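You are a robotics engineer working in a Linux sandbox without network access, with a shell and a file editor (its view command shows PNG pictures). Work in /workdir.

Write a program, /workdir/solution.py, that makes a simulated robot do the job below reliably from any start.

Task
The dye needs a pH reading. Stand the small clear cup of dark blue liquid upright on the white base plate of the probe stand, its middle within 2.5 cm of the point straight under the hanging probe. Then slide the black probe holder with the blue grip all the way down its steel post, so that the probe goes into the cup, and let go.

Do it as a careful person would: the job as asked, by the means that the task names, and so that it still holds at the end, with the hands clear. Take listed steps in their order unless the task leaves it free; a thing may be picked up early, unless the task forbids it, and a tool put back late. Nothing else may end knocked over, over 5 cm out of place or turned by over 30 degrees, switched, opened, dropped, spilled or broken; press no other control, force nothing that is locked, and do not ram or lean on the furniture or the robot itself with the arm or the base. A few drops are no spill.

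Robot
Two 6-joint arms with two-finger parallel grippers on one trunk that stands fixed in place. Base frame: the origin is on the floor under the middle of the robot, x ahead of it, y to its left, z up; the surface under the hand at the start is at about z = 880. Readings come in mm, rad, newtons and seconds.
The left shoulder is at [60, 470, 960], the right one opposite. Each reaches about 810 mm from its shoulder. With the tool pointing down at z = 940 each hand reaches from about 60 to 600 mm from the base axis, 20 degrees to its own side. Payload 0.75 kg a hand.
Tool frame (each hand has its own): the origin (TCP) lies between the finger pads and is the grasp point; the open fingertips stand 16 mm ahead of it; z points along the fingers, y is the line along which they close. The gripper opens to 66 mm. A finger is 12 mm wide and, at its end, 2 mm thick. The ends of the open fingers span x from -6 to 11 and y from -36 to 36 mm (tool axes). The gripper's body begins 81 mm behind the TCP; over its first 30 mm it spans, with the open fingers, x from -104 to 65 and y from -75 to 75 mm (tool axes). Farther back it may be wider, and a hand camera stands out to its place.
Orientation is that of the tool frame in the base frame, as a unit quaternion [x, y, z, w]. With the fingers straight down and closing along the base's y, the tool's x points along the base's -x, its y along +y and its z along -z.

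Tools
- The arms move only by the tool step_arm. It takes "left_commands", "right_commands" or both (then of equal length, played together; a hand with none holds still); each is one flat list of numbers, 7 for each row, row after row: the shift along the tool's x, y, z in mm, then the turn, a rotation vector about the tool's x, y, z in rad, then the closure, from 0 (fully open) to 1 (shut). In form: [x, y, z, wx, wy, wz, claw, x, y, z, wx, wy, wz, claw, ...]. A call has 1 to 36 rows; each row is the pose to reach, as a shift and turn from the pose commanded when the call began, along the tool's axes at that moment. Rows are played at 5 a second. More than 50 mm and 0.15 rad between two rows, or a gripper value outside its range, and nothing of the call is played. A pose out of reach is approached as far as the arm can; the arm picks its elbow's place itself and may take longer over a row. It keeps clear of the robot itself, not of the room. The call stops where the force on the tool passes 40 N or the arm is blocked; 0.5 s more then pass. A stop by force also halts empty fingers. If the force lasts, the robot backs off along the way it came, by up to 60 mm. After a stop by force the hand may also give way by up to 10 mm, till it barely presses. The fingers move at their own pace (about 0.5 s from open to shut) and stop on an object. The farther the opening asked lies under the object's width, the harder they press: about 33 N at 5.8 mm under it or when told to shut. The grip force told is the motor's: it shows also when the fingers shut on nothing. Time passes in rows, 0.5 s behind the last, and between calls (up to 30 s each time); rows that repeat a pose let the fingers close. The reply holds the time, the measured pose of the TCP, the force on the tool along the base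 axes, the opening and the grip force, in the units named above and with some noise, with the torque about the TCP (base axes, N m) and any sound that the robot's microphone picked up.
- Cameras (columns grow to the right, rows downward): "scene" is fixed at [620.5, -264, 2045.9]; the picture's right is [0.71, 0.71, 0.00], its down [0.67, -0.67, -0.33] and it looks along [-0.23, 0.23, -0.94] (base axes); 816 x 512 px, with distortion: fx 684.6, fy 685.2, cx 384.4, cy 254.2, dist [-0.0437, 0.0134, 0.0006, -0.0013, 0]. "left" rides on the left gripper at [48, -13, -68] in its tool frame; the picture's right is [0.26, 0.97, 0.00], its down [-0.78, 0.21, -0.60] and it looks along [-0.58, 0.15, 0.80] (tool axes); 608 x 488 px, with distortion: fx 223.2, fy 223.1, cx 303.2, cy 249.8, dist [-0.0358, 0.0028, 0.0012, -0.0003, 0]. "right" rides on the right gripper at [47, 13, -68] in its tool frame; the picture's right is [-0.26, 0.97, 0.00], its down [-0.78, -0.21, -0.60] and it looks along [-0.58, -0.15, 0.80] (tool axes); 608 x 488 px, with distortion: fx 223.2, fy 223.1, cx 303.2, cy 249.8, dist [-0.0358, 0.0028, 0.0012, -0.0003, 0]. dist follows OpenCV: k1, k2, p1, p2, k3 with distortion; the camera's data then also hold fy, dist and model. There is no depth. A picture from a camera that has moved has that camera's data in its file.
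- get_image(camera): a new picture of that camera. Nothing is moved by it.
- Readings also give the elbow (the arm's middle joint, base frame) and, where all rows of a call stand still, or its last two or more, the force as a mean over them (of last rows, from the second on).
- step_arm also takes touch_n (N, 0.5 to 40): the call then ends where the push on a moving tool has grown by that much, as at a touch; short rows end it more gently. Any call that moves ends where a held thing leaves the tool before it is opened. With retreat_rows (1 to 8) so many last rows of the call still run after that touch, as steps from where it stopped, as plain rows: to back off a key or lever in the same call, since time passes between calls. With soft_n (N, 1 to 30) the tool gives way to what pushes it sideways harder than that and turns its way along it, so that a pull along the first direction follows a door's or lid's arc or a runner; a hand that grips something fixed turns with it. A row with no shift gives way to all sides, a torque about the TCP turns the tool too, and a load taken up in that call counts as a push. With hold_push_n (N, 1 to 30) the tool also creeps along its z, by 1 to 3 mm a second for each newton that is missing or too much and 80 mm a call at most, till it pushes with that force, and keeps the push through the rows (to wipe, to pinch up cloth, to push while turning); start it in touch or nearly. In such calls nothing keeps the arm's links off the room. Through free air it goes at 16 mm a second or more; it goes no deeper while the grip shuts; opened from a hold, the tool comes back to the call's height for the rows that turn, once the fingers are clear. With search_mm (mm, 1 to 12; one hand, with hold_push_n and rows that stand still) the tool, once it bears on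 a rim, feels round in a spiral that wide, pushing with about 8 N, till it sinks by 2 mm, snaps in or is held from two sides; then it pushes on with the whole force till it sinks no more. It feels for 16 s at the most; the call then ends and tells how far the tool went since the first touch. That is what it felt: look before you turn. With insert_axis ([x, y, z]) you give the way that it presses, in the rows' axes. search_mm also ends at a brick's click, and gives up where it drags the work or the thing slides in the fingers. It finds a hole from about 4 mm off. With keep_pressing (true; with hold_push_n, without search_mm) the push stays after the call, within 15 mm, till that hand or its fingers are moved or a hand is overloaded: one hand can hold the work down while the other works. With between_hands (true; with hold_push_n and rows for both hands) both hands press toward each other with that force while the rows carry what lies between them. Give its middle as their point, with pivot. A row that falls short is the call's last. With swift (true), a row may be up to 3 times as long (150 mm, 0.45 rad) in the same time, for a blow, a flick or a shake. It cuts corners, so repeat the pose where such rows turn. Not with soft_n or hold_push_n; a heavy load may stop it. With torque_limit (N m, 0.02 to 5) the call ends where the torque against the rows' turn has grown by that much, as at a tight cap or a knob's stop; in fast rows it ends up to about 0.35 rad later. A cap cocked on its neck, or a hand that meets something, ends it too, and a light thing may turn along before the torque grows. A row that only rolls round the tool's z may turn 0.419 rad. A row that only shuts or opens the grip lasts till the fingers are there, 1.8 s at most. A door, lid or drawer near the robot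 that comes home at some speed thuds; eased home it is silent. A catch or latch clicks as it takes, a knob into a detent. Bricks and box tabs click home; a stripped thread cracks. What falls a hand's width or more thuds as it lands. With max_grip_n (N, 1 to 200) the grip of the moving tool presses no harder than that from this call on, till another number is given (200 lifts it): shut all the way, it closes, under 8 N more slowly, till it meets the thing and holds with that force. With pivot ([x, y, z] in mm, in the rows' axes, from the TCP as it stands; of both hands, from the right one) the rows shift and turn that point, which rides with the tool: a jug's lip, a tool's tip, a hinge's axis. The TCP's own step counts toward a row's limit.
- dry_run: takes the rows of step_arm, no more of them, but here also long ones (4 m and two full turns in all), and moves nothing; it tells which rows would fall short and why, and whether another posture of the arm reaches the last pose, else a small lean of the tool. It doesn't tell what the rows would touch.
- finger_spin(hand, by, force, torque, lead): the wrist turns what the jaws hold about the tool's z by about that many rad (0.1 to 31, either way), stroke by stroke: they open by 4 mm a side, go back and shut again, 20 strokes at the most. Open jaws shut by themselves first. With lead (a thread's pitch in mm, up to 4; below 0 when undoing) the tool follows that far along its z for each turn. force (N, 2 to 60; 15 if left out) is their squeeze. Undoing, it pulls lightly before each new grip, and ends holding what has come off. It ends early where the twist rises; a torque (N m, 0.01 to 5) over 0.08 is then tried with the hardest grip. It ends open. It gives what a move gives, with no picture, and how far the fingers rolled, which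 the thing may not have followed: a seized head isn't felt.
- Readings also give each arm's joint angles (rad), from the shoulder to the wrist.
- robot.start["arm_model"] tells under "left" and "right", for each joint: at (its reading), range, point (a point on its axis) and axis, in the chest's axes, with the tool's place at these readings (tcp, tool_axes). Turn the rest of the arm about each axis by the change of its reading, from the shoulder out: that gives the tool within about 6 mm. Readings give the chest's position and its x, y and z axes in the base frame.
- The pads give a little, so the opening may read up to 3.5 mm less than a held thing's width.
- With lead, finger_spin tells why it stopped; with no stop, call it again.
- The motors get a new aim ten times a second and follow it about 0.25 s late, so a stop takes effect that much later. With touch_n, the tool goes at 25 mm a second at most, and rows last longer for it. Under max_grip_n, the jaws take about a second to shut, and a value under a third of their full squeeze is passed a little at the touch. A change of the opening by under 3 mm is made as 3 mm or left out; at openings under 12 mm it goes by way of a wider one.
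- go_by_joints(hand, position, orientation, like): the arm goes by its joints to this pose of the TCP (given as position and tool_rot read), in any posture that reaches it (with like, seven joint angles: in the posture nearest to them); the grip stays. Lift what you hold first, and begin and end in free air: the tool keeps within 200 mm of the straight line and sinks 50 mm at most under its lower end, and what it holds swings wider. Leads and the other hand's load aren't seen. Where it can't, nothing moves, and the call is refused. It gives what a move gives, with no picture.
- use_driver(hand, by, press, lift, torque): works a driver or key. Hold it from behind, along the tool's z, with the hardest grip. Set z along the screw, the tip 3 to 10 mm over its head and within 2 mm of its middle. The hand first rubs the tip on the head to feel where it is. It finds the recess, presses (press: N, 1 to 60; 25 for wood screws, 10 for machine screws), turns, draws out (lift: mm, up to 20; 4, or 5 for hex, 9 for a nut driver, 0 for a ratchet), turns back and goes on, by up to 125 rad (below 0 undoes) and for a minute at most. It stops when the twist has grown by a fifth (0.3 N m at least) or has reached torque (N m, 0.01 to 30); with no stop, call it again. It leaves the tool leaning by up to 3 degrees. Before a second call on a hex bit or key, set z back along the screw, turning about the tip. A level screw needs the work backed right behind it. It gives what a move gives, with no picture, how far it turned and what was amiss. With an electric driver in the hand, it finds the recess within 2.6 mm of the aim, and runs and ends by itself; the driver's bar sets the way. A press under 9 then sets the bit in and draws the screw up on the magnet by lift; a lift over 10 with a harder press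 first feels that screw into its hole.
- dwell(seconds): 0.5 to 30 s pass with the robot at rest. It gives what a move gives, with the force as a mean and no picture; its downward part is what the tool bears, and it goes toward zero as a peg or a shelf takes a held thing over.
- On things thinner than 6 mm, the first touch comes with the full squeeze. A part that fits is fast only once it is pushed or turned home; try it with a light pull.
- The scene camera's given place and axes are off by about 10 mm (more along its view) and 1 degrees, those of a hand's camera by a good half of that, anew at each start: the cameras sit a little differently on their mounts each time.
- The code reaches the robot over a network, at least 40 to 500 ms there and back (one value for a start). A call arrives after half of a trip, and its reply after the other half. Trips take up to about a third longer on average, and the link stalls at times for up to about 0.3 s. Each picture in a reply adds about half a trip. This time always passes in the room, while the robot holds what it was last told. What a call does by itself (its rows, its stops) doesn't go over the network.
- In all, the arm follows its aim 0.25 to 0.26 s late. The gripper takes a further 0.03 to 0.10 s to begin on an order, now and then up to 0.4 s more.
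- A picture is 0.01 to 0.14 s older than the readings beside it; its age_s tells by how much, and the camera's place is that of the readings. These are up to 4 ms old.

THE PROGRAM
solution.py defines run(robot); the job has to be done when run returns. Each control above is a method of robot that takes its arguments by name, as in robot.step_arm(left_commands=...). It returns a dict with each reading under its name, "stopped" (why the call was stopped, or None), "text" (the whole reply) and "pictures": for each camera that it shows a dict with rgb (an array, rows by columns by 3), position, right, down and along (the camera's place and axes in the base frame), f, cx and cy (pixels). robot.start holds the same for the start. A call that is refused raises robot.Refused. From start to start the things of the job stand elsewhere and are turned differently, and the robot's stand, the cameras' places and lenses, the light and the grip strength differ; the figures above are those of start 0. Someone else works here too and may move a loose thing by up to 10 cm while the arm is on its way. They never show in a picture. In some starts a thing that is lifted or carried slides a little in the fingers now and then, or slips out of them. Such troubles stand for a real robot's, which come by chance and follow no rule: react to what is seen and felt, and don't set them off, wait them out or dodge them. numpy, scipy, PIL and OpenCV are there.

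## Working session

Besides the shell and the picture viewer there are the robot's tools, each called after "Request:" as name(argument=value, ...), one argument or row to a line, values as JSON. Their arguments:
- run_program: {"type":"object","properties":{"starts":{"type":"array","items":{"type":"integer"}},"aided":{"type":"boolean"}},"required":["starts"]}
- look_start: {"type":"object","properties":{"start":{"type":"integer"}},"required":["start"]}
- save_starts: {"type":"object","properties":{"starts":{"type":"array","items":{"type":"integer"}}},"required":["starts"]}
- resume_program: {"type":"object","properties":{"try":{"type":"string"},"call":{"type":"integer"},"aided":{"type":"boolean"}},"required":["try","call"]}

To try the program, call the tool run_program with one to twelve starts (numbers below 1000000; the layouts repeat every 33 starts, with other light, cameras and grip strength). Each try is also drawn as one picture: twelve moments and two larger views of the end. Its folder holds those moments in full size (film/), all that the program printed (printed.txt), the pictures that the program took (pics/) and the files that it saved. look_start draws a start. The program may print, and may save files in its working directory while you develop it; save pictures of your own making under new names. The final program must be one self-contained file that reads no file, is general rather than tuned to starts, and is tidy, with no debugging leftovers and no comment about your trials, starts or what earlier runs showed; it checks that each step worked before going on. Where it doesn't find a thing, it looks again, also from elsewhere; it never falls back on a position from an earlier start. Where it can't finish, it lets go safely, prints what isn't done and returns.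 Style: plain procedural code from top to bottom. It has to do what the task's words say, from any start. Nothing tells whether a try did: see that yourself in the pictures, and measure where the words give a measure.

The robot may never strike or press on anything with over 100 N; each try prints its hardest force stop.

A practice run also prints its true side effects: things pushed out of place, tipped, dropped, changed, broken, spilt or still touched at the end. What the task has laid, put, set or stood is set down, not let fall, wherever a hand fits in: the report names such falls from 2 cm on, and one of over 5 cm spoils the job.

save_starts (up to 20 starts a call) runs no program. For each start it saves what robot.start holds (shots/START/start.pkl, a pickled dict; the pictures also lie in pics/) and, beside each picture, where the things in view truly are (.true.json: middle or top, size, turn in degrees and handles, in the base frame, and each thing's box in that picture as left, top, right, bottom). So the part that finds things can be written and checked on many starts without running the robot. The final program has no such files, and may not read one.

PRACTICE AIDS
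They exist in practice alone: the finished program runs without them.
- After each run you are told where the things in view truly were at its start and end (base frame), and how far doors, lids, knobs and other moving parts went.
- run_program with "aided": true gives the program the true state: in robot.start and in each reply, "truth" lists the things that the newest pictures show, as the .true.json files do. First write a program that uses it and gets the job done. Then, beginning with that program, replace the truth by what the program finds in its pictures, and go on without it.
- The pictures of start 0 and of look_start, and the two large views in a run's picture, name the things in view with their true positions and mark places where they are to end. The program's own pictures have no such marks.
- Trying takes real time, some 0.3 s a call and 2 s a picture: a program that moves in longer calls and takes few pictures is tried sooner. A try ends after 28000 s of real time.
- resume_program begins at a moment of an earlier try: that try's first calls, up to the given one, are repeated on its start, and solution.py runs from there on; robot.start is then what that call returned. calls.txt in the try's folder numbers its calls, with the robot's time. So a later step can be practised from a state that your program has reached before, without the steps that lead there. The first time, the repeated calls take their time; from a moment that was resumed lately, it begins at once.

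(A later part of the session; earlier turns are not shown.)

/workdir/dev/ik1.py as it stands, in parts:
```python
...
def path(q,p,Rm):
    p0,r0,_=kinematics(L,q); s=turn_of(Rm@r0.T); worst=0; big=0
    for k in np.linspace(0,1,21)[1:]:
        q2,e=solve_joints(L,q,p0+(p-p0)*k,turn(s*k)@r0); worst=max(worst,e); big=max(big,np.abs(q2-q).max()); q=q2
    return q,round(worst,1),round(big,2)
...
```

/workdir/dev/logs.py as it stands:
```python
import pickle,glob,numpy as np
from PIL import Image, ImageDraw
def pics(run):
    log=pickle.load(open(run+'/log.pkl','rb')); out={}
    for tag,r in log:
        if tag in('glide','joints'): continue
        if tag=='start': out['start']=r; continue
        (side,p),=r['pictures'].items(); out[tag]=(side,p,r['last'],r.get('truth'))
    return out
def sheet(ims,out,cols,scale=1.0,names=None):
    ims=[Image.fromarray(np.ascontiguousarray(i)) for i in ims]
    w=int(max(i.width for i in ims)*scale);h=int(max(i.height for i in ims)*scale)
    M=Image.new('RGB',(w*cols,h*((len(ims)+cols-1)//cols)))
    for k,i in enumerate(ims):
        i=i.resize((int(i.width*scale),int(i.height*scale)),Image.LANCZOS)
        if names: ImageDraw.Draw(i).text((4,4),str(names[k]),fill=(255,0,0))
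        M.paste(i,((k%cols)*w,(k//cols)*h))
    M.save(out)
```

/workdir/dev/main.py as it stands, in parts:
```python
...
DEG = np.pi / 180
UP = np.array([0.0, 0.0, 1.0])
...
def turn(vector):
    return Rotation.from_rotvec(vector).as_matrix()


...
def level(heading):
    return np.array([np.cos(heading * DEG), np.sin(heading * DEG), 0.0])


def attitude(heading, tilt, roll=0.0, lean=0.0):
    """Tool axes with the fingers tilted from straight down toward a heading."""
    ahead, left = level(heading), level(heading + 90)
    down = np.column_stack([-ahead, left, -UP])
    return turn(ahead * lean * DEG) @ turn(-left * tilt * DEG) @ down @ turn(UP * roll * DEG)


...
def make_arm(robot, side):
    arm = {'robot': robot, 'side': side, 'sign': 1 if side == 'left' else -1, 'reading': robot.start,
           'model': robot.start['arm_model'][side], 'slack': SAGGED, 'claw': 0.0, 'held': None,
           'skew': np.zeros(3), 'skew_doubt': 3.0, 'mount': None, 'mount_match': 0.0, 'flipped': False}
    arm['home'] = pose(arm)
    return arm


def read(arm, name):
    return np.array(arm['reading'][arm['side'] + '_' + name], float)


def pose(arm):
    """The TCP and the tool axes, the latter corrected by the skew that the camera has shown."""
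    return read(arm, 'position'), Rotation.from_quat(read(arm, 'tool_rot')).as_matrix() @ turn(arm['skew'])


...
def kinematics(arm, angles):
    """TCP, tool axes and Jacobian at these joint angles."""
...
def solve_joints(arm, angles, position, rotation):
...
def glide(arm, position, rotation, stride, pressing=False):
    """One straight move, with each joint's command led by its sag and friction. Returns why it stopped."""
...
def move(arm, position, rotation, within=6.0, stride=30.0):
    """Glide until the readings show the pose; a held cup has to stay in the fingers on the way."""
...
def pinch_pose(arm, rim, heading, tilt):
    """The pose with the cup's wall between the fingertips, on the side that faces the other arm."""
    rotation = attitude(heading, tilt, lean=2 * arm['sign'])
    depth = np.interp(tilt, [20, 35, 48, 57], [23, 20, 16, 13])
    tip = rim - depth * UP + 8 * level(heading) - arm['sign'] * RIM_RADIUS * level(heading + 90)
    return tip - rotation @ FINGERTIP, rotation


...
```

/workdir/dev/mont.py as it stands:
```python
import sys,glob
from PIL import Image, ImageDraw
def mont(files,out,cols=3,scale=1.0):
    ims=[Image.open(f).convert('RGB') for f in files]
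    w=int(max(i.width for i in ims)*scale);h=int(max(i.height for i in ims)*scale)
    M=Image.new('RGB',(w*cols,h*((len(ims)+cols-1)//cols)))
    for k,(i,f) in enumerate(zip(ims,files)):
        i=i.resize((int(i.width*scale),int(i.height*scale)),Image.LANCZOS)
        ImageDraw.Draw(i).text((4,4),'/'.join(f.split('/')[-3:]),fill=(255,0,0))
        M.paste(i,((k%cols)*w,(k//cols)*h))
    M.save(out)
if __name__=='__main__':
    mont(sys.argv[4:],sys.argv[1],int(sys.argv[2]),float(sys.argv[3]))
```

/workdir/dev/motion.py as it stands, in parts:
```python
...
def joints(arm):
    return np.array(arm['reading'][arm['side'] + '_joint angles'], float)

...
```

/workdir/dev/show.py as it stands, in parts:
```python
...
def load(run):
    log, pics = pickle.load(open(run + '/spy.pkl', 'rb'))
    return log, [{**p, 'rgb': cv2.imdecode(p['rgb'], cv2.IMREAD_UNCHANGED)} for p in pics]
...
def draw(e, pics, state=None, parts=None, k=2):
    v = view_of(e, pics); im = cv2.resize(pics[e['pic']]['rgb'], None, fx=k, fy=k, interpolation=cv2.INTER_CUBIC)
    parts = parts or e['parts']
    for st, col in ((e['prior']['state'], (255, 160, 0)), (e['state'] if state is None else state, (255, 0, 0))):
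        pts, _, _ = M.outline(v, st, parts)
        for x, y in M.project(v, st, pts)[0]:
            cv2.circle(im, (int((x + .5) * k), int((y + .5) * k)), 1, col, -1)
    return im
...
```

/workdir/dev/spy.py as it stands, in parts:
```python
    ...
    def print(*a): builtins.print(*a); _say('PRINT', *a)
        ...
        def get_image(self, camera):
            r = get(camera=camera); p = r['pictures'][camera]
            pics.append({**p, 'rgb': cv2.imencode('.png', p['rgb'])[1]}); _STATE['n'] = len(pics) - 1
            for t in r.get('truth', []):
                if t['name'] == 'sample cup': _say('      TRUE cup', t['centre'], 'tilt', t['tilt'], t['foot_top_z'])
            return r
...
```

View /workdir/runs/013_start28/film.png

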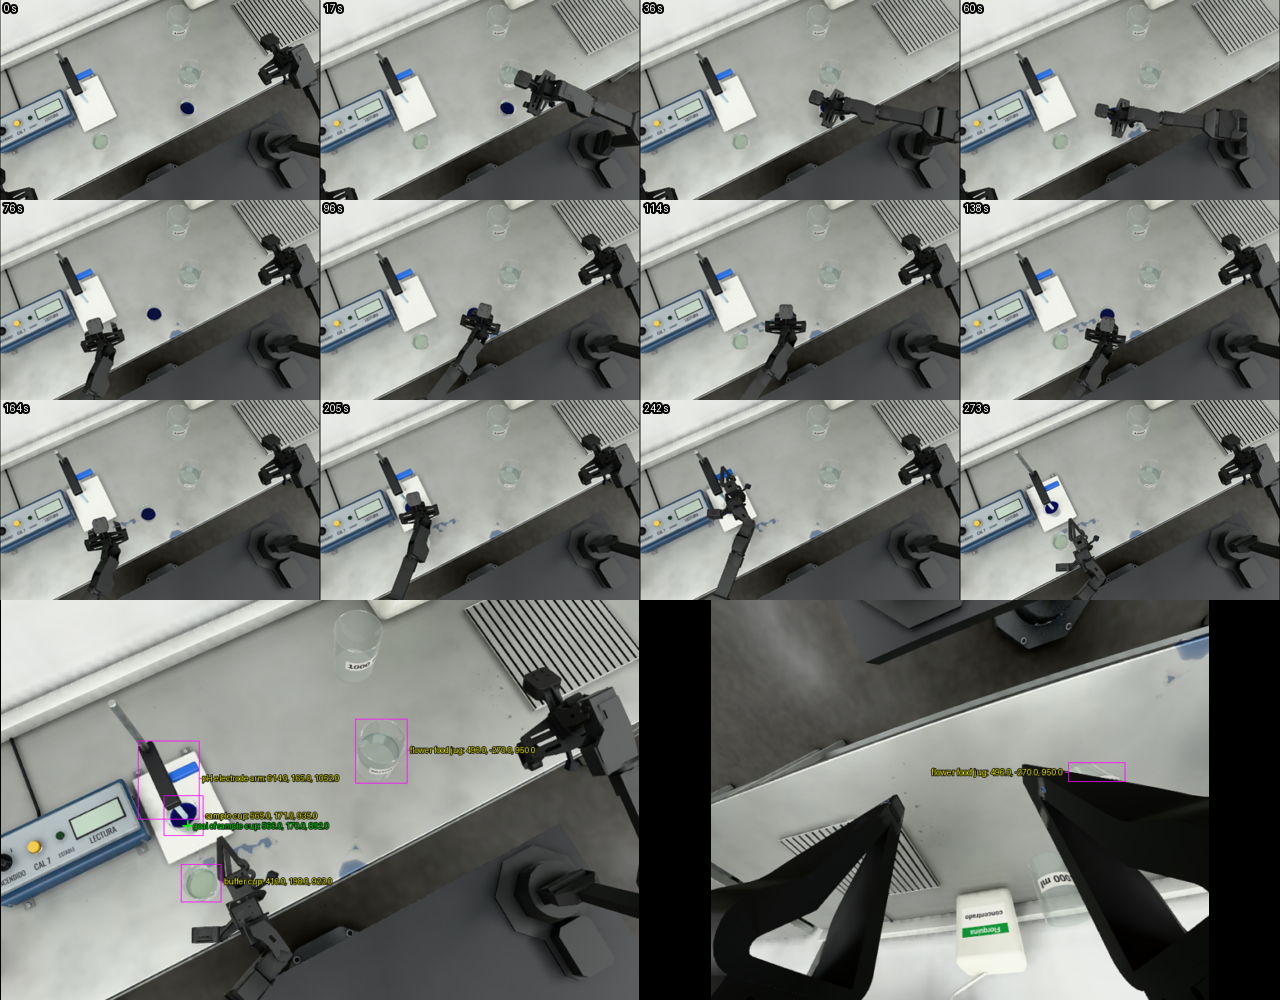

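```bash
cd /workdir && python3 dev/mont.py /tmp/a.png 3 0.85 runs/013_start28/pics/019_right.png runs/013_start28/pics/029_right.png runs/013_start28/pics/033_right.png runs/013_start28/film/02_36s.png runs/013_start28/film/03_60s.png runs/013_start28/film/06_114s.png; sed -n '20,48p' runs/013_start28/spy.txt | cut -c1-140
```

```text
  locate cup [ 377.4 -194.9  964.9] d [-0.2 -3.   2.9] turn [-0.  0.  0.] skew [-4.1 -2.7 -0.9]  score 0.73 seen 1.00 match 0.73 #5
  fingers (32,) 31.8 0.0 [ 356.1 -190.4 1021.7] 
   glide t 31.0 r [ 366.9 -160.2 1000.6] err [2.4 1.2 4.6] 0.3 F [-10. -10.  -4.] w 31.8  
   glide t 32.1 r [ 362.4 -160.7  994.5] err [-2.1  0.7 -1.5] 0.5 F [11. 11.  3.] w 31.8  
      TRUE cup [376.0, -196.0, 923.0] tilt 0 [880.0, 965.0]
  locate cup [ 374.4 -196.5  967.1] d [-3.  -1.6  2.1] turn [-0.  0.  0.] skew [-4.1 -2.2 -0.7]  score 0.77 seen 1.00 match 0.77 #6
   glide t 35.7 r [ 362.  -162.7  987.2] err [0.5 0.3 1. ] 0.3 F [11. 10.  3.] w 31.8  
   glide t 37.5 r [ 361.7 -161.5  974.3] err [0.2 1.5 0.1] 0.5 F [2. 2. 7.] w 31.8  
   glide t 39.0 r [ 362.5 -165.1  966. ] err [ 1.  -2.1 -0.2] 0.2 F [1. 3. 6.] w 31.8  
   glide t 40.5 r [ 360.9 -163.8  960.5] err [-0.6 -0.8 -1.7] 0.7 F [-1. -3.  5.] w 31.8  
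  fingers (0,) 3.5 32.9 [ 361.6 -163.6  960.1] 
   glide t 43.5 r [ 361.5 -164.   985.5] err [ 0.3  0.3 -0.2] 0.6 F [  0.   1. -12.] w 3.5  
      TRUE cup [389.0, -188.0, 950.0] tilt 4 [904.0, 996.0]
  locate cup [ 380.7 -193.5  990.9] d [ 6.3  3.6 -1.8] turn [ 3.4 -6.8  0. ] skew [-4.1 -2.2 -0.7]  score 0.56 seen 0.93 match 0.60 #7
  held tilt 7.6 depth 21.8
   glide t 48.5 r [387.5 -38.8 991. ] err [-2.2 -0.6  0.3] 0.3 F [-12. -18.  -8.] w 3.5  
      TRUE cup [418.0, -58.0, 955.0] tilt 5 [909.0, 1002.0]
  locate cup [412.  -62.  995.7] d [ 0.5  2.  -0.8] turn [ 3.1 -6.8  0. ] skew [-3.7 -2.9 -0.7]  score 0.67 seen 0.95 match 0.70 #8
  held tilt 7.5 depth 20.3
set_down
   glide t 52.5 r [388.9 -36.  977.1] err [-0.4  2.1  0.9] 0.2 F [2. 3. 6.] w 3.5  
   glide t 53.8 r [391.4 -39.6 967.6] err [ 2.1 -1.5 -2.6] 0.1 F [15. 18.  0.] w 3.5  
   glide t 55.1 r [387.  -37.8 963.5] err [-2.3  0.3 -1.7] 0.3 F [3. 3. 5.] w 3.5 P 
   glide t 56.7 r [389.1 -38.9 963.8] err [-0.2 -0.8  1.6] 0.2 F [-10. -14.  -6.] w 3.5 P 
   glide t 58.2 r [389.1 -38.3 961.1] err [-0.2 -0.2  1.9] 0.2 F [ 6.  8. 10.] w 3.5 P 
   glide t 59.7 r [389.5 -37.4 960.4] err [0.2 0.7 4.2] 0.7 F [ 6. 10. 12.] w 3.5 P 
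back_off
  fingers (28,) 27.6 0.2 [389.7 -38.  959. ] 
   glide t 63.4 r [389.1 -38.5 992.7] err [-0.4 -1.1  6.3] 0.5 F [-1. -2. -8.] w 27.6  
```

View /tmp/a.png

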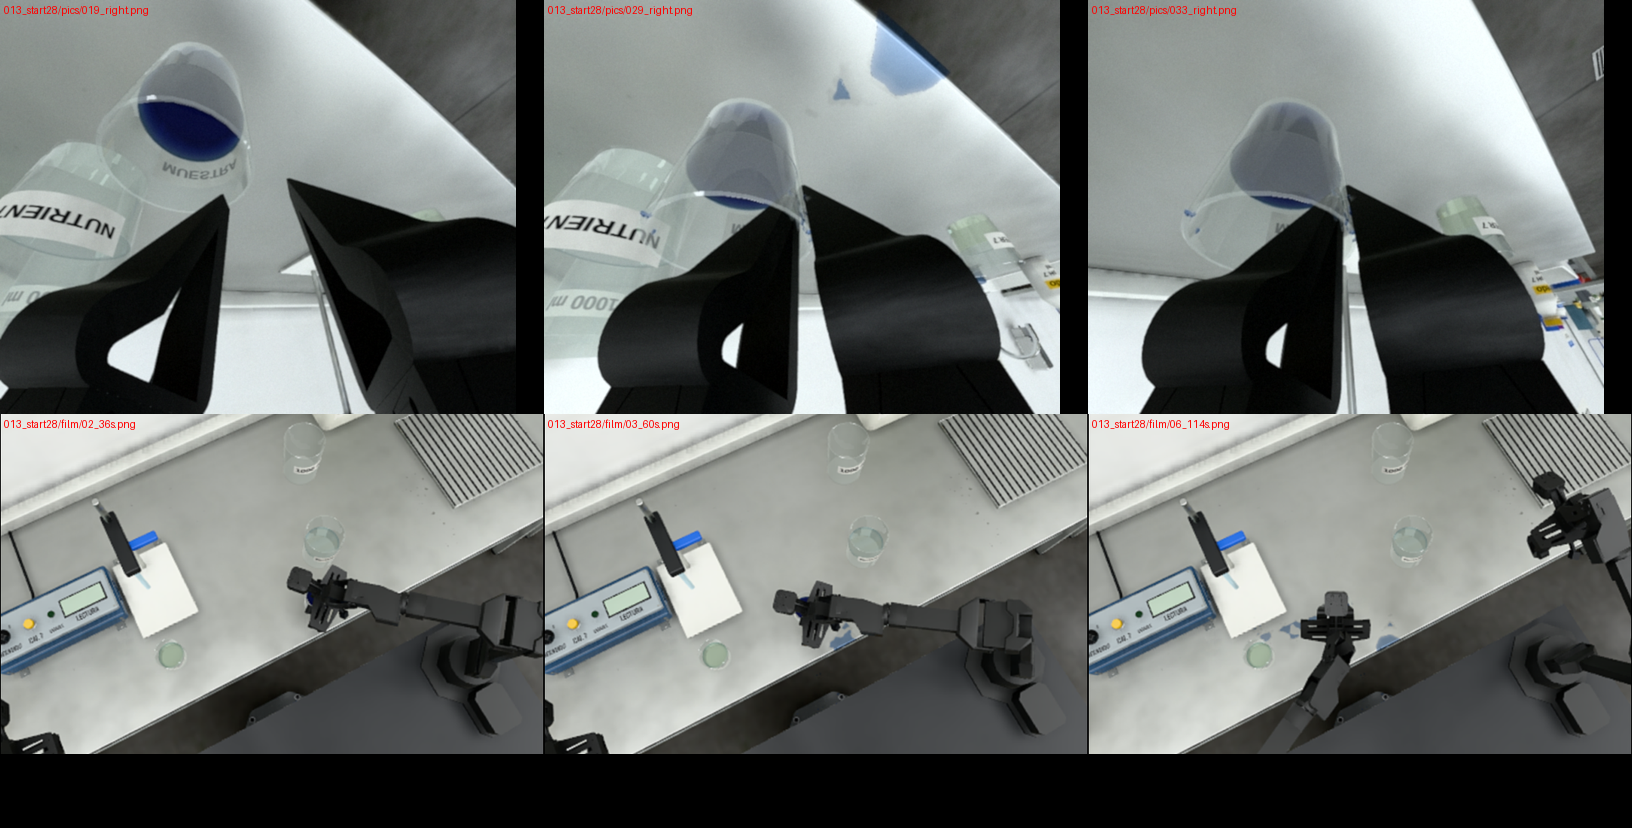

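```bash
cd /workdir && cat > solution.py <<'EOF'
def run(robot):
    print([k for k in robot.start if k in ('arm_model', 'chest position', 'truth')])
    r = robot.get_image(camera='right')
    print([(t['centre'], t['tilt'], t['foot_top_z'], t.get('yaw')) for t in r['truth'] if t['name'] == 'sample cup'])
    print([t for t in r['truth'] if t['name'] == 'sample cup'])
EOF
```

```text
(no output)
```

Request:
resume_program(
  try="runs/013_start28",
  call=21,
  aided=true,
)

```text
start 28: the program ran to its end; ended at 43 s after 1 calls; force stops 0; side effects: spilled 3 ml or g; sample cup is still touched; something was spilt; picture: runs/014_start28/film.png
truly, at the start (base frame, mm): sample cup middle [376.0, -196.0, 923.0], turned 116.0 degrees; pH meter stand top [566.0, 170.0, 892.0], turned -90.0 degrees; pH electrode arm middle [614.0, 165.0, 1174.0], slid to 0.0 (shut 0.0, open 122.0); buffer bottle cap middle [466.0, 710.0, 1043.0], turned -90.0 degrees; flower food jug middle [496.0, -270.0, 950.0], turned -90.0 degrees; buffer bottle middle [466.0, 710.0, 964.0], turned -90.0 degrees; buffer cup middle [416.0, 198.0, 923.0], turned -90.0 degrees; pH meter calibrate button middle [642.0, 479.0, 959.0], slid to -0.0 (shut 0.0, open 4.0); pH meter power switch middle [642.0, 551.0, 963.0], turned to 0.0 degrees (shut 0.0, open 90.0)
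truly, at the end (base frame, mm): sample cup middle [390.0, -188.0, 925.0], turned 140.0 degrees; pH meter stand top [566.0, 170.0, 892.0], turned -90.0 degrees; pH electrode arm middle [614.0, 165.0, 1174.0], slid to 0.0 (shut 0.0, open 122.0); flower food jug middle [496.0, -270.0, 950.0], turned -90.0 degrees; buffer bottle cap middle [466.0, 710.0, 1043.0], turned -90.0 degrees; buffer bottle middle [466.0, 710.0, 964.0], turned -90.0 degrees; buffer cup middle [416.0, 198.0, 923.0], turned -90.0 degrees; pH meter calibrate button middle [642.0, 479.0, 959.0], slid to -0.0 (shut 0.0, open 4.0); pH meter power switch middle [642.0, 551.0, 963.0], turned to 0.0 degrees (shut 0.0, open 90.0); measuring jug middle [746.0, -350.0, 955.0], turned -90.0 degrees
truly, parts that move: pH electrode arm slides from 0 (shut) to 122 (open) mm: 0 at the start, 0 to 0 on the way, 0 at the end; pH meter calibrate button slides from 0 (shut) to 4 (open) mm: -0 at the start, -0 to -0 on the way, -0 at the end; pH meter power switch turns from 0 (shut) to 90 (open) degrees: 0 at the start, 0 to 0 on the way, 0 at the end
['chest position', 'truth', 'arm_model']
[([390.0, -188.0, 925.0], 5, [878.0, 972.0], 140.0)]
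[{'name': 'sample cup', 'centre': [390.0, -188.0, 925.0], 'size': [72.0, 70.0, 85.0], 'yaw': 140.0, 'tilt': 5, 'foot_top_z': [878.0, 972.0]}]
```

```bash
cd /workdir && cat > dev/exp_head.py <<'EOF'
def cup(robot, side):
    r = robot.get_image(camera=side)
    return [(t['centre'], t['tilt'], t['foot_top_z'][0], t['yaw']) for t in r['truth'] if t['name'] == 'sample cup']
def claw(robot, side, widths, **k):
    r = robot.step_arm(**{side + '_commands': [v for w in widths for v in (0, 0, 0, 0, 0, 0, 1 - w / 66)]}, **k)
    print(widths[-1], k, 't', r['t'], 'w', r[side + '_width'], 'f', r[side + '_grip_force'], cup(robot, side))
    return r
EOF
cat dev/exp_head.py > solution.py; cat >> solution.py <<'EOF'
def run(robot):
    for w in (24, 20, 16, 13, 9.8, 6.6, 3.4, 0):
        claw(robot, 'right', [w] * 2)
EOF
```

```text
(no output)
```

Request:
resume_program(
  try="runs/013_start28",
  call=20,
  aided=true,
)

```text
start 28: the program ran to its end; ended at 62 s after 16 calls; force stops 0; side effects: sample cup is still touched; picture: runs/015_start28/film.png
truly, at the start (base frame, mm): sample cup middle [376.0, -196.0, 923.0], turned 116.0 degrees; pH meter stand top [566.0, 170.0, 892.0], turned -90.0 degrees; pH electrode arm middle [614.0, 165.0, 1174.0], slid to 0.0 (shut 0.0, open 122.0); buffer bottle cap middle [466.0, 710.0, 1043.0], turned -90.0 degrees; flower food jug middle [496.0, -270.0, 950.0], turned -90.0 degrees; buffer bottle middle [466.0, 710.0, 964.0], turned -90.0 degrees; buffer cup middle [416.0, 198.0, 923.0], turned -90.0 degrees; pH meter calibrate button middle [642.0, 479.0, 959.0], slid to -0.0 (shut 0.0, open 4.0); pH meter power switch middle [642.0, 551.0, 963.0], turned to 0.0 degrees (shut 0.0, open 90.0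)
truly, at the end (base frame, mm): sample cup middle [385.0, -188.0, 923.0], turned 139.0 degrees; pH meter stand top [566.0, 170.0, 892.0], turned -90.0 degrees; pH electrode arm middle [614.0, 165.0, 1174.0], slid to 0.0 (shut 0.0, open 122.0); flower food jug middle [496.0, -270.0, 950.0], turned -90.0 degrees; buffer bottle cap middle [466.0, 710.0, 1043.0], turned -90.0 degrees; buffer bottle middle [466.0, 710.0, 964.0], turned -90.0 degrees; buffer cup middle [416.0, 198.0, 923.0], turned -90.0 degrees; pH meter calibrate button middle [642.0, 479.0, 959.0], slid to -0.0 (shut 0.0, open 4.0); pH meter power switch middle [642.0, 551.0, 963.0], turned to 0.0 degrees (shut 0.0, open 90.0); measuring jug middle [746.0, -350.0, 955.0], turned -90.0 degrees
truly, parts that move: pH electrode arm slides from 0 (shut) to 122 (open) mm: 0 at the start, 0 to 0 on the way, 0 at the end; pH meter calibrate button slides from 0 (shut) to 4 (open) mm: -0 at the start, -0 to -0 on the way, -0 at the end; pH meter power switch turns from 0 (shut) to 90 (open) degrees: 0 at the start, 0 to 0 on the way, 0 at the end
24 {} t 42.0 w 24.1 f 0.1 [([376.0, -196.0, 923.0], 0, 880.0, 116.0)]
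20 {} t 44.1 w 19.9 f 0.1 [([376.0, -196.0, 923.0], 0, 880.0, 116.0)]
16 {} t 46.1 w 16.1 f 0.1 [([376.0, -196.0, 923.0], 0, 880.0, 116.0)]
13 {} t 47.9 w 12.9 f 0.0 [([376.0, -194.0, 923.0], 0, 880.0, 118.0)]
9.8 {} t 49.8 w 10.1 f 0.4 [([376.0, -193.0, 923.0], 0, 880.0, 118.0)]
6.6 {} t 52.4 w 6.6 f 0.0 [([385.0, -187.0, 923.0], 0, 880.0, 140.0)]
3.4 {} t 54.8 w 4.2 f 3.5 [([385.0, -188.0, 923.0], 1, 880.0, 139.0)]
0 {} t 61.4 w 4.2 f 5.0 [([385.0, -188.0, 923.0], 0, 880.0, 139.0)]
```

```bash
cd /workdir && cat dev/exp_head.py > solution.py; cat >> solution.py <<'EOF'
def run(robot):
    claw(robot, 'right', [0] * 2, max_grip_n=2)
    claw(robot, 'right', [0] * 2, max_grip_n=8)
    claw(robot, 'right', [0] * 2, max_grip_n=20)
    claw(robot, 'right', [0] * 2, max_grip_n=200)
    r = robot.dwell(seconds=0.5); print(r['right_grip_force'], r['text'][:600])
EOF
```

```text
(no output)
```

Request:
resume_program(
  try="runs/013_start28",
  call=20,
  aided=true,
)

```text
start 28: the program ran to its end; ended at 52 s after 9 calls; force stops 0; side effects: sample cup is still touched; picture: runs/016_start28/film.png
truly, at the start (base frame, mm): sample cup middle [376.0, -196.0, 923.0], turned 116.0 degrees; pH meter stand top [566.0, 170.0, 892.0], turned -90.0 degrees; pH electrode arm middle [614.0, 165.0, 1174.0], slid to 0.0 (shut 0.0, open 122.0); buffer bottle cap middle [466.0, 710.0, 1043.0], turned -90.0 degrees; flower food jug middle [496.0, -270.0, 950.0], turned -90.0 degrees; buffer bottle middle [466.0, 710.0, 964.0], turned -90.0 degrees; buffer cup middle [416.0, 198.0, 923.0], turned -90.0 degrees; pH meter calibrate button middle [642.0, 479.0, 959.0], slid to -0.0 (shut 0.0, open 4.0); pH meter power switch middle [642.0, 551.0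, 963.0], turned to 0.0 degrees (shut 0.0, open 90.0)
truly, at the end (base frame, mm): sample cup middle [385.0, -187.0, 923.0], turned 139.0 degrees; pH meter stand top [566.0, 170.0, 892.0], turned -90.0 degrees; pH electrode arm middle [614.0, 165.0, 1174.0], slid to 0.0 (shut 0.0, open 122.0); flower food jug middle [496.0, -270.0, 950.0], turned -90.0 degrees; buffer bottle cap middle [466.0, 710.0, 1043.0], turned -90.0 degrees; buffer bottle middle [466.0, 710.0, 964.0], turned -90.0 degrees; buffer cup middle [416.0, 198.0, 923.0], turned -90.0 degrees; pH meter calibrate button middle [642.0, 479.0, 959.0], slid to -0.0 (shut 0.0, open 4.0); pH meter power switch middle [642.0, 551.0, 963.0], turned to 0.0 degrees (shut 0.0, open 90.0); measuring jug middle [746.0, -350.0, 955.0], turned -90.0 degrees
truly, parts that move: pH electrode arm slides from 0 (shut) to 122 (open) mm: 0 at the start, 0 to 0 on the way, 0 at the end; pH meter calibrate button slides from 0 (shut) to 4 (open) mm: -0 at the start, -0 to -0 on the way, -0 at the end; pH meter power switch turns from 0 (shut) to 90 (open) degrees: 0 at the start, 0 to 0 on the way, 0 at the end
0 {'max_grip_n': 2} t 43.9 w 4.2 f 4.0 [([385.0, -188.0, 923.0], 1, 880.0, 139.0)]
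0 {'max_grip_n': 8} t 45.7 w 4.2 f 6.0 [([385.0, -188.0, 923.0], 1, 880.0, 139.0)]
0 {'max_grip_n': 20} t 47.6 w 3.8 f 18.5 [([385.0, -188.0, 923.0], 1, 880.0, 139.0)]
0 {'max_grip_n': 200} t 49.5 w 3.5 f 32.9 [([385.0, -187.0, 923.0], 1, 880.0, 139.0)]
32.5 t: 51.5
left_position: [300.4, 470.4, 1158.4]
left_tool_rot: [0.001, 1.0, 0.001, -0.003]
left_contact_force: [-0.7, 0.4, 0.0]
left_mean force: [0.07, 0.18, 0.0]
left_torque: [-0.01, 0.02, 0.0]
left_width: 66.1
left_grip_force: 0.0
left_joint angles: [0.002, -0.337, 0.0, 1.585, -0.003, 1.901, -0.002]
left_elbow: [16.8, 470.0, 1262.9]
right_position: [360.5, -161.7, 959.1]
right_tool_rot: [-0.329, 0.928, 0.081, 0.157]
right_contact_force: [-2.0, -1.7, 1.9]
right_mean force: [-2.94, -1.77, 1.83]
right_torque: [0.09, -0.14, 0.05]
right_width: 3.5
right_grip_force: 32.5
right_joint angles: [0.794,
```

```bash
cd /workdir && cat > dev/pinch.py <<'EOF'
import sys, re, pickle, glob, numpy as np
np.set_printoptions(suppress=True, precision=1, linewidth=200)
num = lambda s: np.array([float(x) for x in re.findall(r'-?\d+\.?\d*', s)])
for run in sorted(glob.glob(sys.argv[1])):
    L = open(run + '/spy.txt').read().split('\n'); J = pickle.load(open(run + '/joints.pkl', 'rb'))[0]
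    g = -1; state = None; true = None
    for l in L:
        if l.startswith('   glide'): g += 1
        if 'TRUE' in l: before, true = true, num(l)
        if l.startswith('  fingers (0,)') and not J[g]['flipped'] : state = (g, l.split()[2], true)
        if l.startswith('back_off'): state = None
        if state and 'locate cup' in l:
            R = J[state[0]]['end'][1]; a = R[:, 2].copy(); tilt = np.degrees(np.arccos(-a[2])); a[2] = 0; a /= np.linalg.norm(a); b = np.array([-a[1], a[0], 0])
            d = num(l.split(' d ')[1].split(']')[0]); t = num(l.split('turn')[1].split(']')[0]); td = np.r_[true[:2] - state[2][:2], 0]
            ax = np.cross(t, [0, 0, 1])
            print(run[5:], J[g]['side'][0], 'tilt %.0f w %s seen ahead %.1f left %.1f up %.1f | top leans ahead %.1f left %.1f | true ahead %.1f left %.1f tilt %.0f foot %.0f' % (tilt, state[1], d @ a, d @ b, d[2], ax @ a, ax @ b, td @ a, td @ b, true[3], true[4] - 880), l.split('match')[1][:5])
            state = None
EOF
python3 dev/pinch.py 'runs/013_*'
```

```text
013_start1 l tilt 48 w 5.5 seen ahead -0.7 left 0.0 up -0.9 | top leans ahead 1.1 left 0.7 | true ahead -2.2 left -0.1 tilt 1 foot 21  0.41
013_start10 r tilt 38 w 4.9 seen ahead 2.0 left 1.1 up -12.6 | top leans ahead 0.2 left -3.4 | true ahead 7.5 left 2.2 tilt 9 foot 4  0.59
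013_start10 l tilt 48 w 4.9 seen ahead 2.1 left -2.0 up -0.2 | top leans ahead -0.3 left -0.1 | true ahead 1.3 left -2.9 tilt 0 foot 26  0.81
013_start15 l tilt 48 w 5.5 seen ahead -1.0 left -1.7 up 0.3 | top leans ahead 0.0 left 0.3 | true ahead -1.0 left -2.0 tilt 0 foot 26  0.80
013_start18 l tilt 48 w 4.8 seen ahead 0.4 left -2.3 up 1.2 | top leans ahead -0.6 left 0.4 | true ahead 1.4 left -2.6 tilt 1 foot 24  0.64
013_start20 l tilt 48 w 5.8 seen ahead 0.3 left -3.0 up -0.3 | top leans ahead -1.2 left 0.1 | true ahead -0.3 left -5.0 tilt 2 foot 24  0.77
013_start28 r tilt 19 w 3.5 seen ahead 7.2 left -0.5 up -1.8 | top leans ahead -7.5 left 0.9 | true ahead 15.3 left -0.5 tilt 4 foot 24  0.60
013_start28 l tilt 48 w 6.6 seen ahead -0.7 left -1.9 up 1.7 | top leans ahead -0.4 left -0.6 | true ahead -0.9 left -3.5 tilt 5 foot 23  0.86
013_start28 l tilt 48 w 5.9 seen ahead 3.2 left 0.2 up 0.5 | top leans ahead -0.3 left 0.0 | true ahead 5.1 left 1.7 tilt 1 foot 24  0.88
013_start3 l tilt 48 w 4.9 seen ahead 1.7 left -2.1 up 0.4 | top leans ahead 0.1 left -0.2 | true ahead -0.6 left -2.8 tilt 2 foot 23  0.76
013_start4 r tilt 20 w 4.2 seen ahead 5.2 left 1.1 up -0.3 | top leans ahead -5.2 left -1.2 | true ahead 10.1 left 3.3 tilt 2 foot 21  0.42
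013_start4 l tilt 48 w 5.7 seen ahead 0.3 left -1.1 up -0.5 | top leans ahead -0.7 left -0.1 | true ahead 0.5 left -2.2 tilt 1 foot 27  0.59
013_start5 r tilt 27 w 4.3 seen ahead 5.7 left 0.2 up -0.1 | top leans ahead -3.7 left 0.5 | true ahead 10.8 left -0.2 tilt 3 foot 21  0.75
013_start5 l tilt 48 w 5.6 seen ahead 1.1 left -2.6 up 0.7 | top leans ahead 0.5 left -0.8 | true ahead -1.0 left -2.0 tilt 2 foot 26  0.86
013_start7 l tilt 48 w 5.7 seen ahead -0.9 left 0.4 up -0.0 | top leans ahead -1.0 left 0.4 | true ahead 0.0 left 1.4 tilt 0 foot 26  0.68
```

```bash
cd /workdir && cat > dev/exp_slip.py <<'EOF'
def run(robot):
    arm = make_arm(robot, 'left'); arm['claw'] = 1.0
    p, R = pose(arm)
    move(arm, p - LOWER * UP, R, within=2, stride=4)
    print(cup(robot, 'left'), read(arm, 'width'))
    if read(arm, 'width') < 1.5: return
    p = p - LOWER * UP
    for k in range(1, 3):
        s = glide(arm, p + k * np.array([24, 66, 0.]), turn(UP * k * 15 * DEG) @ R, STRIDE)
        print(arm['reading']['t'], s, cup(robot, 'left'), read(arm, 'width'))
        if s: break
    robot.dwell(seconds=1); robot.get_image(camera='scene')
EOF
(cat dev/main.py dev/exp_head.py; echo "LOWER, STRIDE = 14, 8"; cat dev/exp_slip.py) > solution.py
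```

```text
(no output)
```

Request:
resume_program(
  try="runs/013_start28",
  call=63,
  aided=true,
)

```text
start 28: the program ran to its end; ended at 126 s after 12 calls; force stops 0; side effects: spilled 3 ml or g; sample cup is still touched; something was spilt; picture: runs/017_start28/film.png
truly, at the start (base frame, mm): sample cup middle [376.0, -196.0, 923.0], turned 116.0 degrees; pH meter stand top [566.0, 170.0, 892.0], turned -90.0 degrees; pH electrode arm middle [614.0, 165.0, 1174.0], slid to 0.0 (shut 0.0, open 122.0); buffer bottle cap middle [466.0, 710.0, 1043.0], turned -90.0 degrees; flower food jug middle [496.0, -270.0, 950.0], turned -90.0 degrees; buffer bottle middle [466.0, 710.0, 964.0], turned -90.0 degrees; buffer cup middle [416.0, 198.0, 923.0], turned -90.0 degrees; pH meter calibrate button middle [642.0, 479.0, 959.0], slid to -0.0 (shut 0.0, open 4.0); pH meter power switch middle [642.0, 551.0, 963.0], turned to 0.0 degrees (shut 0.0, open 90.0)
truly, at the end (base frame, mm): sample cup middle [450.0, 84.0, 933.0], turned 176.0 degrees; pH meter stand top [566.0, 170.0, 892.0], turned -90.0 degrees; pH electrode arm middle [614.0, 165.0, 1174.0], slid to 0.0 (shut 0.0, open 122.0); buffer cup middle [416.0, 198.0, 923.0], turned -90.0 degrees; flower food jug middle [496.0, -270.0, 950.0], turned -90.0 degrees
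truly, parts that move: pH electrode arm slides from 0 (shut) to 122 (open) mm: 0 at the start, 0 to 0 on the way, 0 at the end; pH meter calibrate button slides from 0 (shut) to 4 (open) mm: -0 at the start, -0 to -0 on the way, -0 at the end; pH meter power switch turns from 0 (shut) to 90 (open) degrees: 0 at the start, 0 to 0 on the way, 0 at the end
[([418.0, -59.0, 937.0], 5, 891.0, 151.0)] 6.6
118.9 None [([439.0, 15.0, 932.0], 8, 882.0, 161.0)] 5.2
122.3 None [([450.0, 84.0, 933.0], 8, 883.0, 176.0)] 4.9
```

```bash
cd /workdir && cat > dev/force.py <<'EOF'
import sys, re, pickle, glob, numpy as np
np.set_printoptions(suppress=True, precision=2, linewidth=200)
num = lambda s: np.array([float(x) for x in re.findall(r'-?\d+\.?\d*', s)])
rows = []
for run in sorted(glob.glob(sys.argv[1])):
    L = [l for l in open(run + '/spy.txt').read().split('\n') if l.startswith('   glide')]; J = pickle.load(open(run + '/joints.pkl', 'rb'))[0]
    for l, j in zip(L, J):
        F = num(l.split(' F ')[1].split(']')[0]); st = bool(j['stopped']) and 'force' in j['stopped']
        rows.append((j['reached'][3], np.linalg.norm(F), j['flipped'], st))
        if st: print(run[5:], j['side'], j['flipped'], j['reached'], j['end'][0], 'stride', j['stride'], j['stopped'][:14])
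rows = np.array(rows)
for fl in (0, 1):
  for lo in np.arange(0, 2.0, 0.1):
    m = (rows[:, 0] >= lo) & (rows[:, 0] < lo + .1) & (rows[:, 2] == fl)
    if m.any(): print(fl, '%.1f n=%d max %.0f p80 %.0f stops %d' % (lo, m.sum(), rows[m, 1].max(), np.percentile(rows[m, 1], 80), rows[m, 3].sum()), end=' | ')
  print()
EOF
python3 dev/force.py 'runs/013_*'; grep -A22 "^lower_probe" runs/013_start4/spy.txt | head -24 | grep -v "locate\|TRUE" | cut -c1-190; python3 -c "
import pickle,numpy as np
m=pickle.load(open('runs/013_start4/joints.pkl','rb'))[1]['left']
for k,v in m.items(): print(k, np.round(np.array(v),2).tolist())"
```

```text
013_start10 right False [ 0.71  0.87  0.    0.56 -0.09  1.12  0.04] [580.9 -40.5 978.9] stride 4 stopped in row
013_start10 right False [ 0.71  0.81  0.    0.7  -0.08  1.01  0.03] [581.6 -43.2 978.6] stride 4 stopped in row
013_start10 right False [ 0.71  0.78  0.    0.67 -0.08  1.09  0.02] [ 573.7  -47.5 1005.1] stride 20 stopped in row
013_start10 right False [ 0.71  0.81  0.    0.7  -0.09  1.01  0.03] [581.7 -43.5 980.2] stride 4 stopped in row
013_start10 right False [ 0.71  0.8   0.    0.62 -0.09  1.11  0.02] [ 577.2  -47.  1006.6] stride 20 stopped in row
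013_start10 right False [ 0.71  0.75  0.    0.69 -0.09  1.1   0.02] [ 570.3  -52.7 1015.1] stride 20 stopped in row
013_start10 right False [ 0.7   0.81  0.    0.68 -0.09  1.03  0.03] [583.6 -45.1 987.4] stride 5 stopped in row
013_start10 left True [ 0.87  0.64  0.    0.93  1.55 -0.86  0.04] [ 600.7   66.1 1166.7] stride 5 stopped in row
013_start4 left True [ 0.87  0.66  0.    0.86  1.59 -0.83 -0.07] [ 603.    58.7 1179.4] stride 5 stopped in row
0 0.3 n=2 max 11 p80 11 stops 0 | 0 0.5 n=7 max 38 p80 36 stops 1 | 0 0.6 n=14 max 38 p80 36 stops 5 | 0 0.7 n=7 max 35 p80 34 stops 1 | 0 0.8 n=7 max 33 p80 30 stops 0 | 0 0.9 n=6 max 30 p80 27 stops 0 | 0 1.0 n=16 max 28 p80 26 stops 0 | 0 1.1 n=30 max 26 p80 24 stops 0 | 0 1.2 n=57 max 28 p80 21 stops 0 | 0 1.3 n=38 max 25 p80 20 stops 0 | 0 1.4 n=58 max 24 p80 20 stops 0 | 0 1.5 n=34 max 22 p80 18 stops 0 | 0 1.6 n=25 max 19 p80 17 stops 0 | 0 1.7 n=25 max 18 p80 17 stops 0 | 0 1.8 n=21 max 15 p80 14 stops 0 | 0 1.9 n=9 max 14 p80 13 stops 0 | 
1 0.8 n=6 max 30 p80 29 stops 1 | 1 0.9 n=8 max 40 p80 34 stops 1 | 1 1.0 n=3 max 12 p80 11 stops 0 | 1 1.1 n=32 max 24 p80 22 stops 0 | 1 1.2 n=12 max 23 p80 18 stops 0 | 1 1.3 n=48 max 24 p80 16 stops 0 | 1 1.4 n=13 max 21 p80 19 stops 0 | 1 1.5 n=2 max 19 p80 17 stops 0 | 1 1.6 n=6 max 21 p80 19 stops 0 | 1 1.7 n=4 max 17 p80 17 stops 0 | 1 1.8 n=8 max 18 p80 17 stops 0 | 1 1.9 n=2 max 12 p80 11 stops 0 | 
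lower_probe
   glide t 117.1 l [ 379.1  140.5 1164.2] err [ 1.6 -0.5  1. ] 0.4 F [  8. -12.   6.] w 65.9  
flip_wrist
   glide t 124.3 l [ 536.    60.1 1189.8] err [0.8 0.1 2.1] 0.6 F [-14.  17.  -6.] w 65.9  
   glide t 127.7 l [ 602.    59.9 1189.5] err [-2.4  0.5  1.9] 0.2 F [-19.  21.  -7.] w 65.9  
  fingers (0,) 14.7 13.3 [ 603.3   58.4 1187.6] 
   glide t 132.3 l [ 603.    58.7 1179.4] err [-0.3  0.3  6.8] 0.7 F [-11.  15.   0.] w 14.7  stopped in row 3 (left hand): the force on the tool passed its limit at 40 N (the readings are f
   glide t 133.2 l [ 603.1   58.7 1179.4] err [0.1 0.  0. ] 0.1 F [-11.  14.  -2.] w 14.7  
back_off
  fingers (50,) 49.8 0.0 [ 603.1   58.7 1180.2] 
   glide t 137.1 l [ 469.3   64.1 1191.8] err [-3.8  4.  12.6] 1.8 F [ 11. -18.   3.] w 49.8  
   glide t 138.0 l [ 473.5   59.3 1176.2] err [ 0.4 -0.8 -3. ] 0.7 F [-10.  17.  -5.] w 49.8  
  fingers (66.0,) 65.7 0.1 [ 474.    59.3 1175.1] 
PRINT Trouble: the holder is only 8 mm down.
recover
back_off
--
at [-0.0, -0.34, 0.0, 1.59, 0.0, 1.9, -0.0]
range [[-3.05, 3.05], [-1.82, 1.22], [0.0, 0.0], [0.03, 3.11], [-3.05, 3.05], [-1.83, 2.2], [-3.05, 3.05]]
point [[60.0, 470.0, -48.0], [60.0, 470.0, 0.0], [60.0, 470.0, 0.0], [17.6, 469.9, 302.9], [207.4, 470.3, 365.8], [302.4, 470.5, 397.2], [301.4, 470.5, 292.5]]
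axis [[0.0, 0.0, -1.0], [-0.0, 1.0, 0.0], [0.0, 0.0, 0.0], [-0.0, 1.0, 0.0], [-0.95, -0.0, -0.31], [-0.0, 1.0, -0.0], [0.01, 0.0, 1.0]]Traceback (most recent call last):
    return bound(*args, **kwds)
numpy._core._exceptions._UFuncOutputCastingError: Cannot cast ufunc 'multiply' output from dtype('float64') to dtype('bool') with casting rule 'same_kind'

During handling of the above exception, another exception occurred:

Traceback (most recent call last):
  File "<string>", line 4, in <module>
    for k,v in m.items(): print(k, np.round(np.array(v),2).tolist())
                                   ~~~~~~~~^^^^^^^^^^^^^^^
numpy._core._exceptions._UFuncOutputCastingError: Cannot cast ufunc 'multiply' output from dtype('float64') to dtype('bool') with casting rule 'same_kind'
```

```bash
cd /workdir && cat > dev/reach.py <<'EOF'
import sys, pickle; sys.path.insert(0, '/workdir/dev')
import numpy as np, main as M
class R: start = pickle.load(open('/workdir/shots/0/start.pkl', 'rb'))
L = M.make_arm(R, 'left')
def q(arm, p, r, q0=(0.6, 0.7, 0, 1.2, 0, 0.5, 0)):
    a = M.solve_joints(arm, np.array(q0, float), p, r); pp, rr, _ = M.kinematics(arm, a)
    return a, np.linalg.norm(pp - p)
if __name__ == '__main__':
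    for off in (0, 12):
        print('heading offset', off, ' tilt:', (20, 28, 35, 42, 48, 53, 57))
        for d in range(560, 800, 20):
            row = []
            for tilt in (20, 28, 35, 42, 48, 53, 57):
                rim = np.array([60, 470, 965.]) + d * M.level(-45)
                p, r = M.pinch_pose(L, rim, -45 + off, tilt)
                a, e = q(L, p + 36 * M.UP, r); row.append('%.2f' % a[3] if e < 2 else ' -- ')
            print(d, *row)
    for G in ((566, 120), (566, 170), (566, 220), (616, 170), (616, 220), (616, 120)):
        out = []
        for h in (0, -8, -12, -16):
            a, e = q(L, np.r_[G, 892] + M.GRIP_POINT + [0, -5, 0], M.attitude(h, 90, -90), (0.8, 0.6, 0, 1.0, 1.5, -0.9, 0)); out.append('%.2f' % a[3])
        p, r = M.pinch_pose(L, np.r_[G, 977.], -12, 48)
        print(G, out, 'cup at goal %.2f' % q(L, p + 26 * M.UP, r)[0][3], 'gate %.2f' % q(L, p + [-115, -72, 10], r)[0][3])
EOF
python3 dev/reach.py
```

```text
heading offset 0  tilt: (20, 28, 35, 42, 48, 53, 57)
560 1.05 1.26 1.41 1.55 1.66 1.74 1.79
580 0.89 1.13 1.31 1.45 1.56 1.65 1.71
600 0.68 0.99 1.18 1.34 1.46 1.55 1.61
620 0.20 0.81 1.05 1.23 1.35 1.45 1.52
640  --  0.56 0.88 1.09 1.24 1.34 1.41
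660  --   --  0.67 0.94 1.10 1.22 1.29
680  --   --  0.20 0.74 0.95 1.08 1.17
700  --   --   --  0.41 0.75 0.92 1.02
720  --   --   --   --  0.44 0.71 0.85
740  --   --   --   --   --  0.30 0.60
760  --   --   --   --   --   --   -- 
780  --   --   --   --   --   --   -- 
heading offset 12  tilt: (20, 28, 35, 42, 48, 53, 57)
560 0.97 1.18 1.34 1.48 1.59 1.67 1.72
580 0.78 1.05 1.23 1.38 1.49 1.57 1.63
600 0.51 0.89 1.10 1.26 1.38 1.47 1.54
620  --  0.68 0.95 1.14 1.27 1.37 1.43
640  --  0.20 0.75 0.99 1.14 1.25 1.32
660  --   --  0.45 0.81 1.00 1.12 1.20
680  --   --   --  0.55 0.82 0.96 1.06
700  --   --   --   --  0.56 0.77 0.89
720  --   --   --   --   --  0.48 0.68
740  --   --   --   --   --   --  0.20
760  --   --   --   --   --   --   -- 
780  --   --   --   --   --   --   -- 
(566, 120) ['0.81', '0.99', '1.05', '1.10'] cup at goal 1.18 gate 1.29
(566, 170) ['1.11', '1.23', '1.27', '1.31'] cup at goal 1.38 gate 1.52
(566, 220) ['1.32', '1.41', '1.45', '1.47'] cup at goal 1.54 gate 1.72
(616, 170) ['0.82', '0.97', '1.02', '1.06'] cup at goal 1.15 gate 1.37
(616, 220) ['1.09', '1.18', '1.22', '1.25'] cup at goal 1.33 gate 1.57
(616, 120) ['0.20', '0.63', '0.73', '0.80'] cup at goal 0.90 gate 1.11
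```

```bash
cd /workdir && grep -h "locate cup" runs/013_start1/spy.txt runs/013_start4/spy.txt runs/013_start10/spy.txt | sed -E 's/.*score/score/' | awk '$6<0.6 && $6>0 {printf "%s %s %s; ", $7, $4, $6}'; echo; cat > dev/show2.py <<'EOF'
"""python3 dev/show2.py out cols scale run:id ..."""
import sys; sys.path.insert(0, '/workdir/dev')
from show import *
out, cols, scale = sys.argv[1:4]; ims = []; names = []
for a in sys.argv[4:]:
    run, i = a.split(':'); log, pics = load('runs/' + run); ims.append(draw(log[int(i)], pics)); names.append(a)
sheet(ims, out, int(cols), float(scale) / 2, names)
EOF
grep -B1 -E "held tilt|PRINT Trouble: the cup does" runs/013_start1/spy.txt runs/013_start4/spy.txt | grep locate | sed -E 's/locate.*score/score/'
```

```text
#1 1.00 0.35; #8 0.60 0.29; #9 0.82 0.41; #10 0.82 0.40; #11 0.82 0.42; #12 0.83 0.40; #13 0.80 0.32; #14 0.82 0.27; #5 1.00 0.58; #7 0.90 0.42; #8 0.90 0.53; #9 0.90 0.56; #13 1.00 0.54; #14 1.00 0.53; #17 0.85 0.59; #19 0.83 0.57; #19 1.00 0.59; 
runs/013_start1/spy.txt-  score 0.33 seen 0.82 match 0.40 #10
runs/013_start1/spy.txt-  score 0.33 seen 0.83 match 0.40 #12
runs/013_start1/spy.txt-  score 0.22 seen 0.82 match 0.27 #14
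runs/013_start4/spy.txt-  score 0.48 seen 0.90 match 0.53 #8
runs/013_start4/spy.txt-  score 0.51 seen 0.90 match 0.56 #9
runs/013_start4/spy.txt-  score 0.50 seen 0.85 match 0.59 #17
runs/013_start4/spy.txt-  score 0.50 seen 0.83 match 0.60 #18
runs/013_start4/spy.txt-  score 0.48 seen 0.83 match 0.57 #19
```

```bash
cd /workdir && python3 dev/show2.py /tmp/a.png 3 0.9 013_start1:8 013_start1:10 013_start1:14 013_start4:7 013_start4:13 013_start10:19
```

```text
(no output)
```

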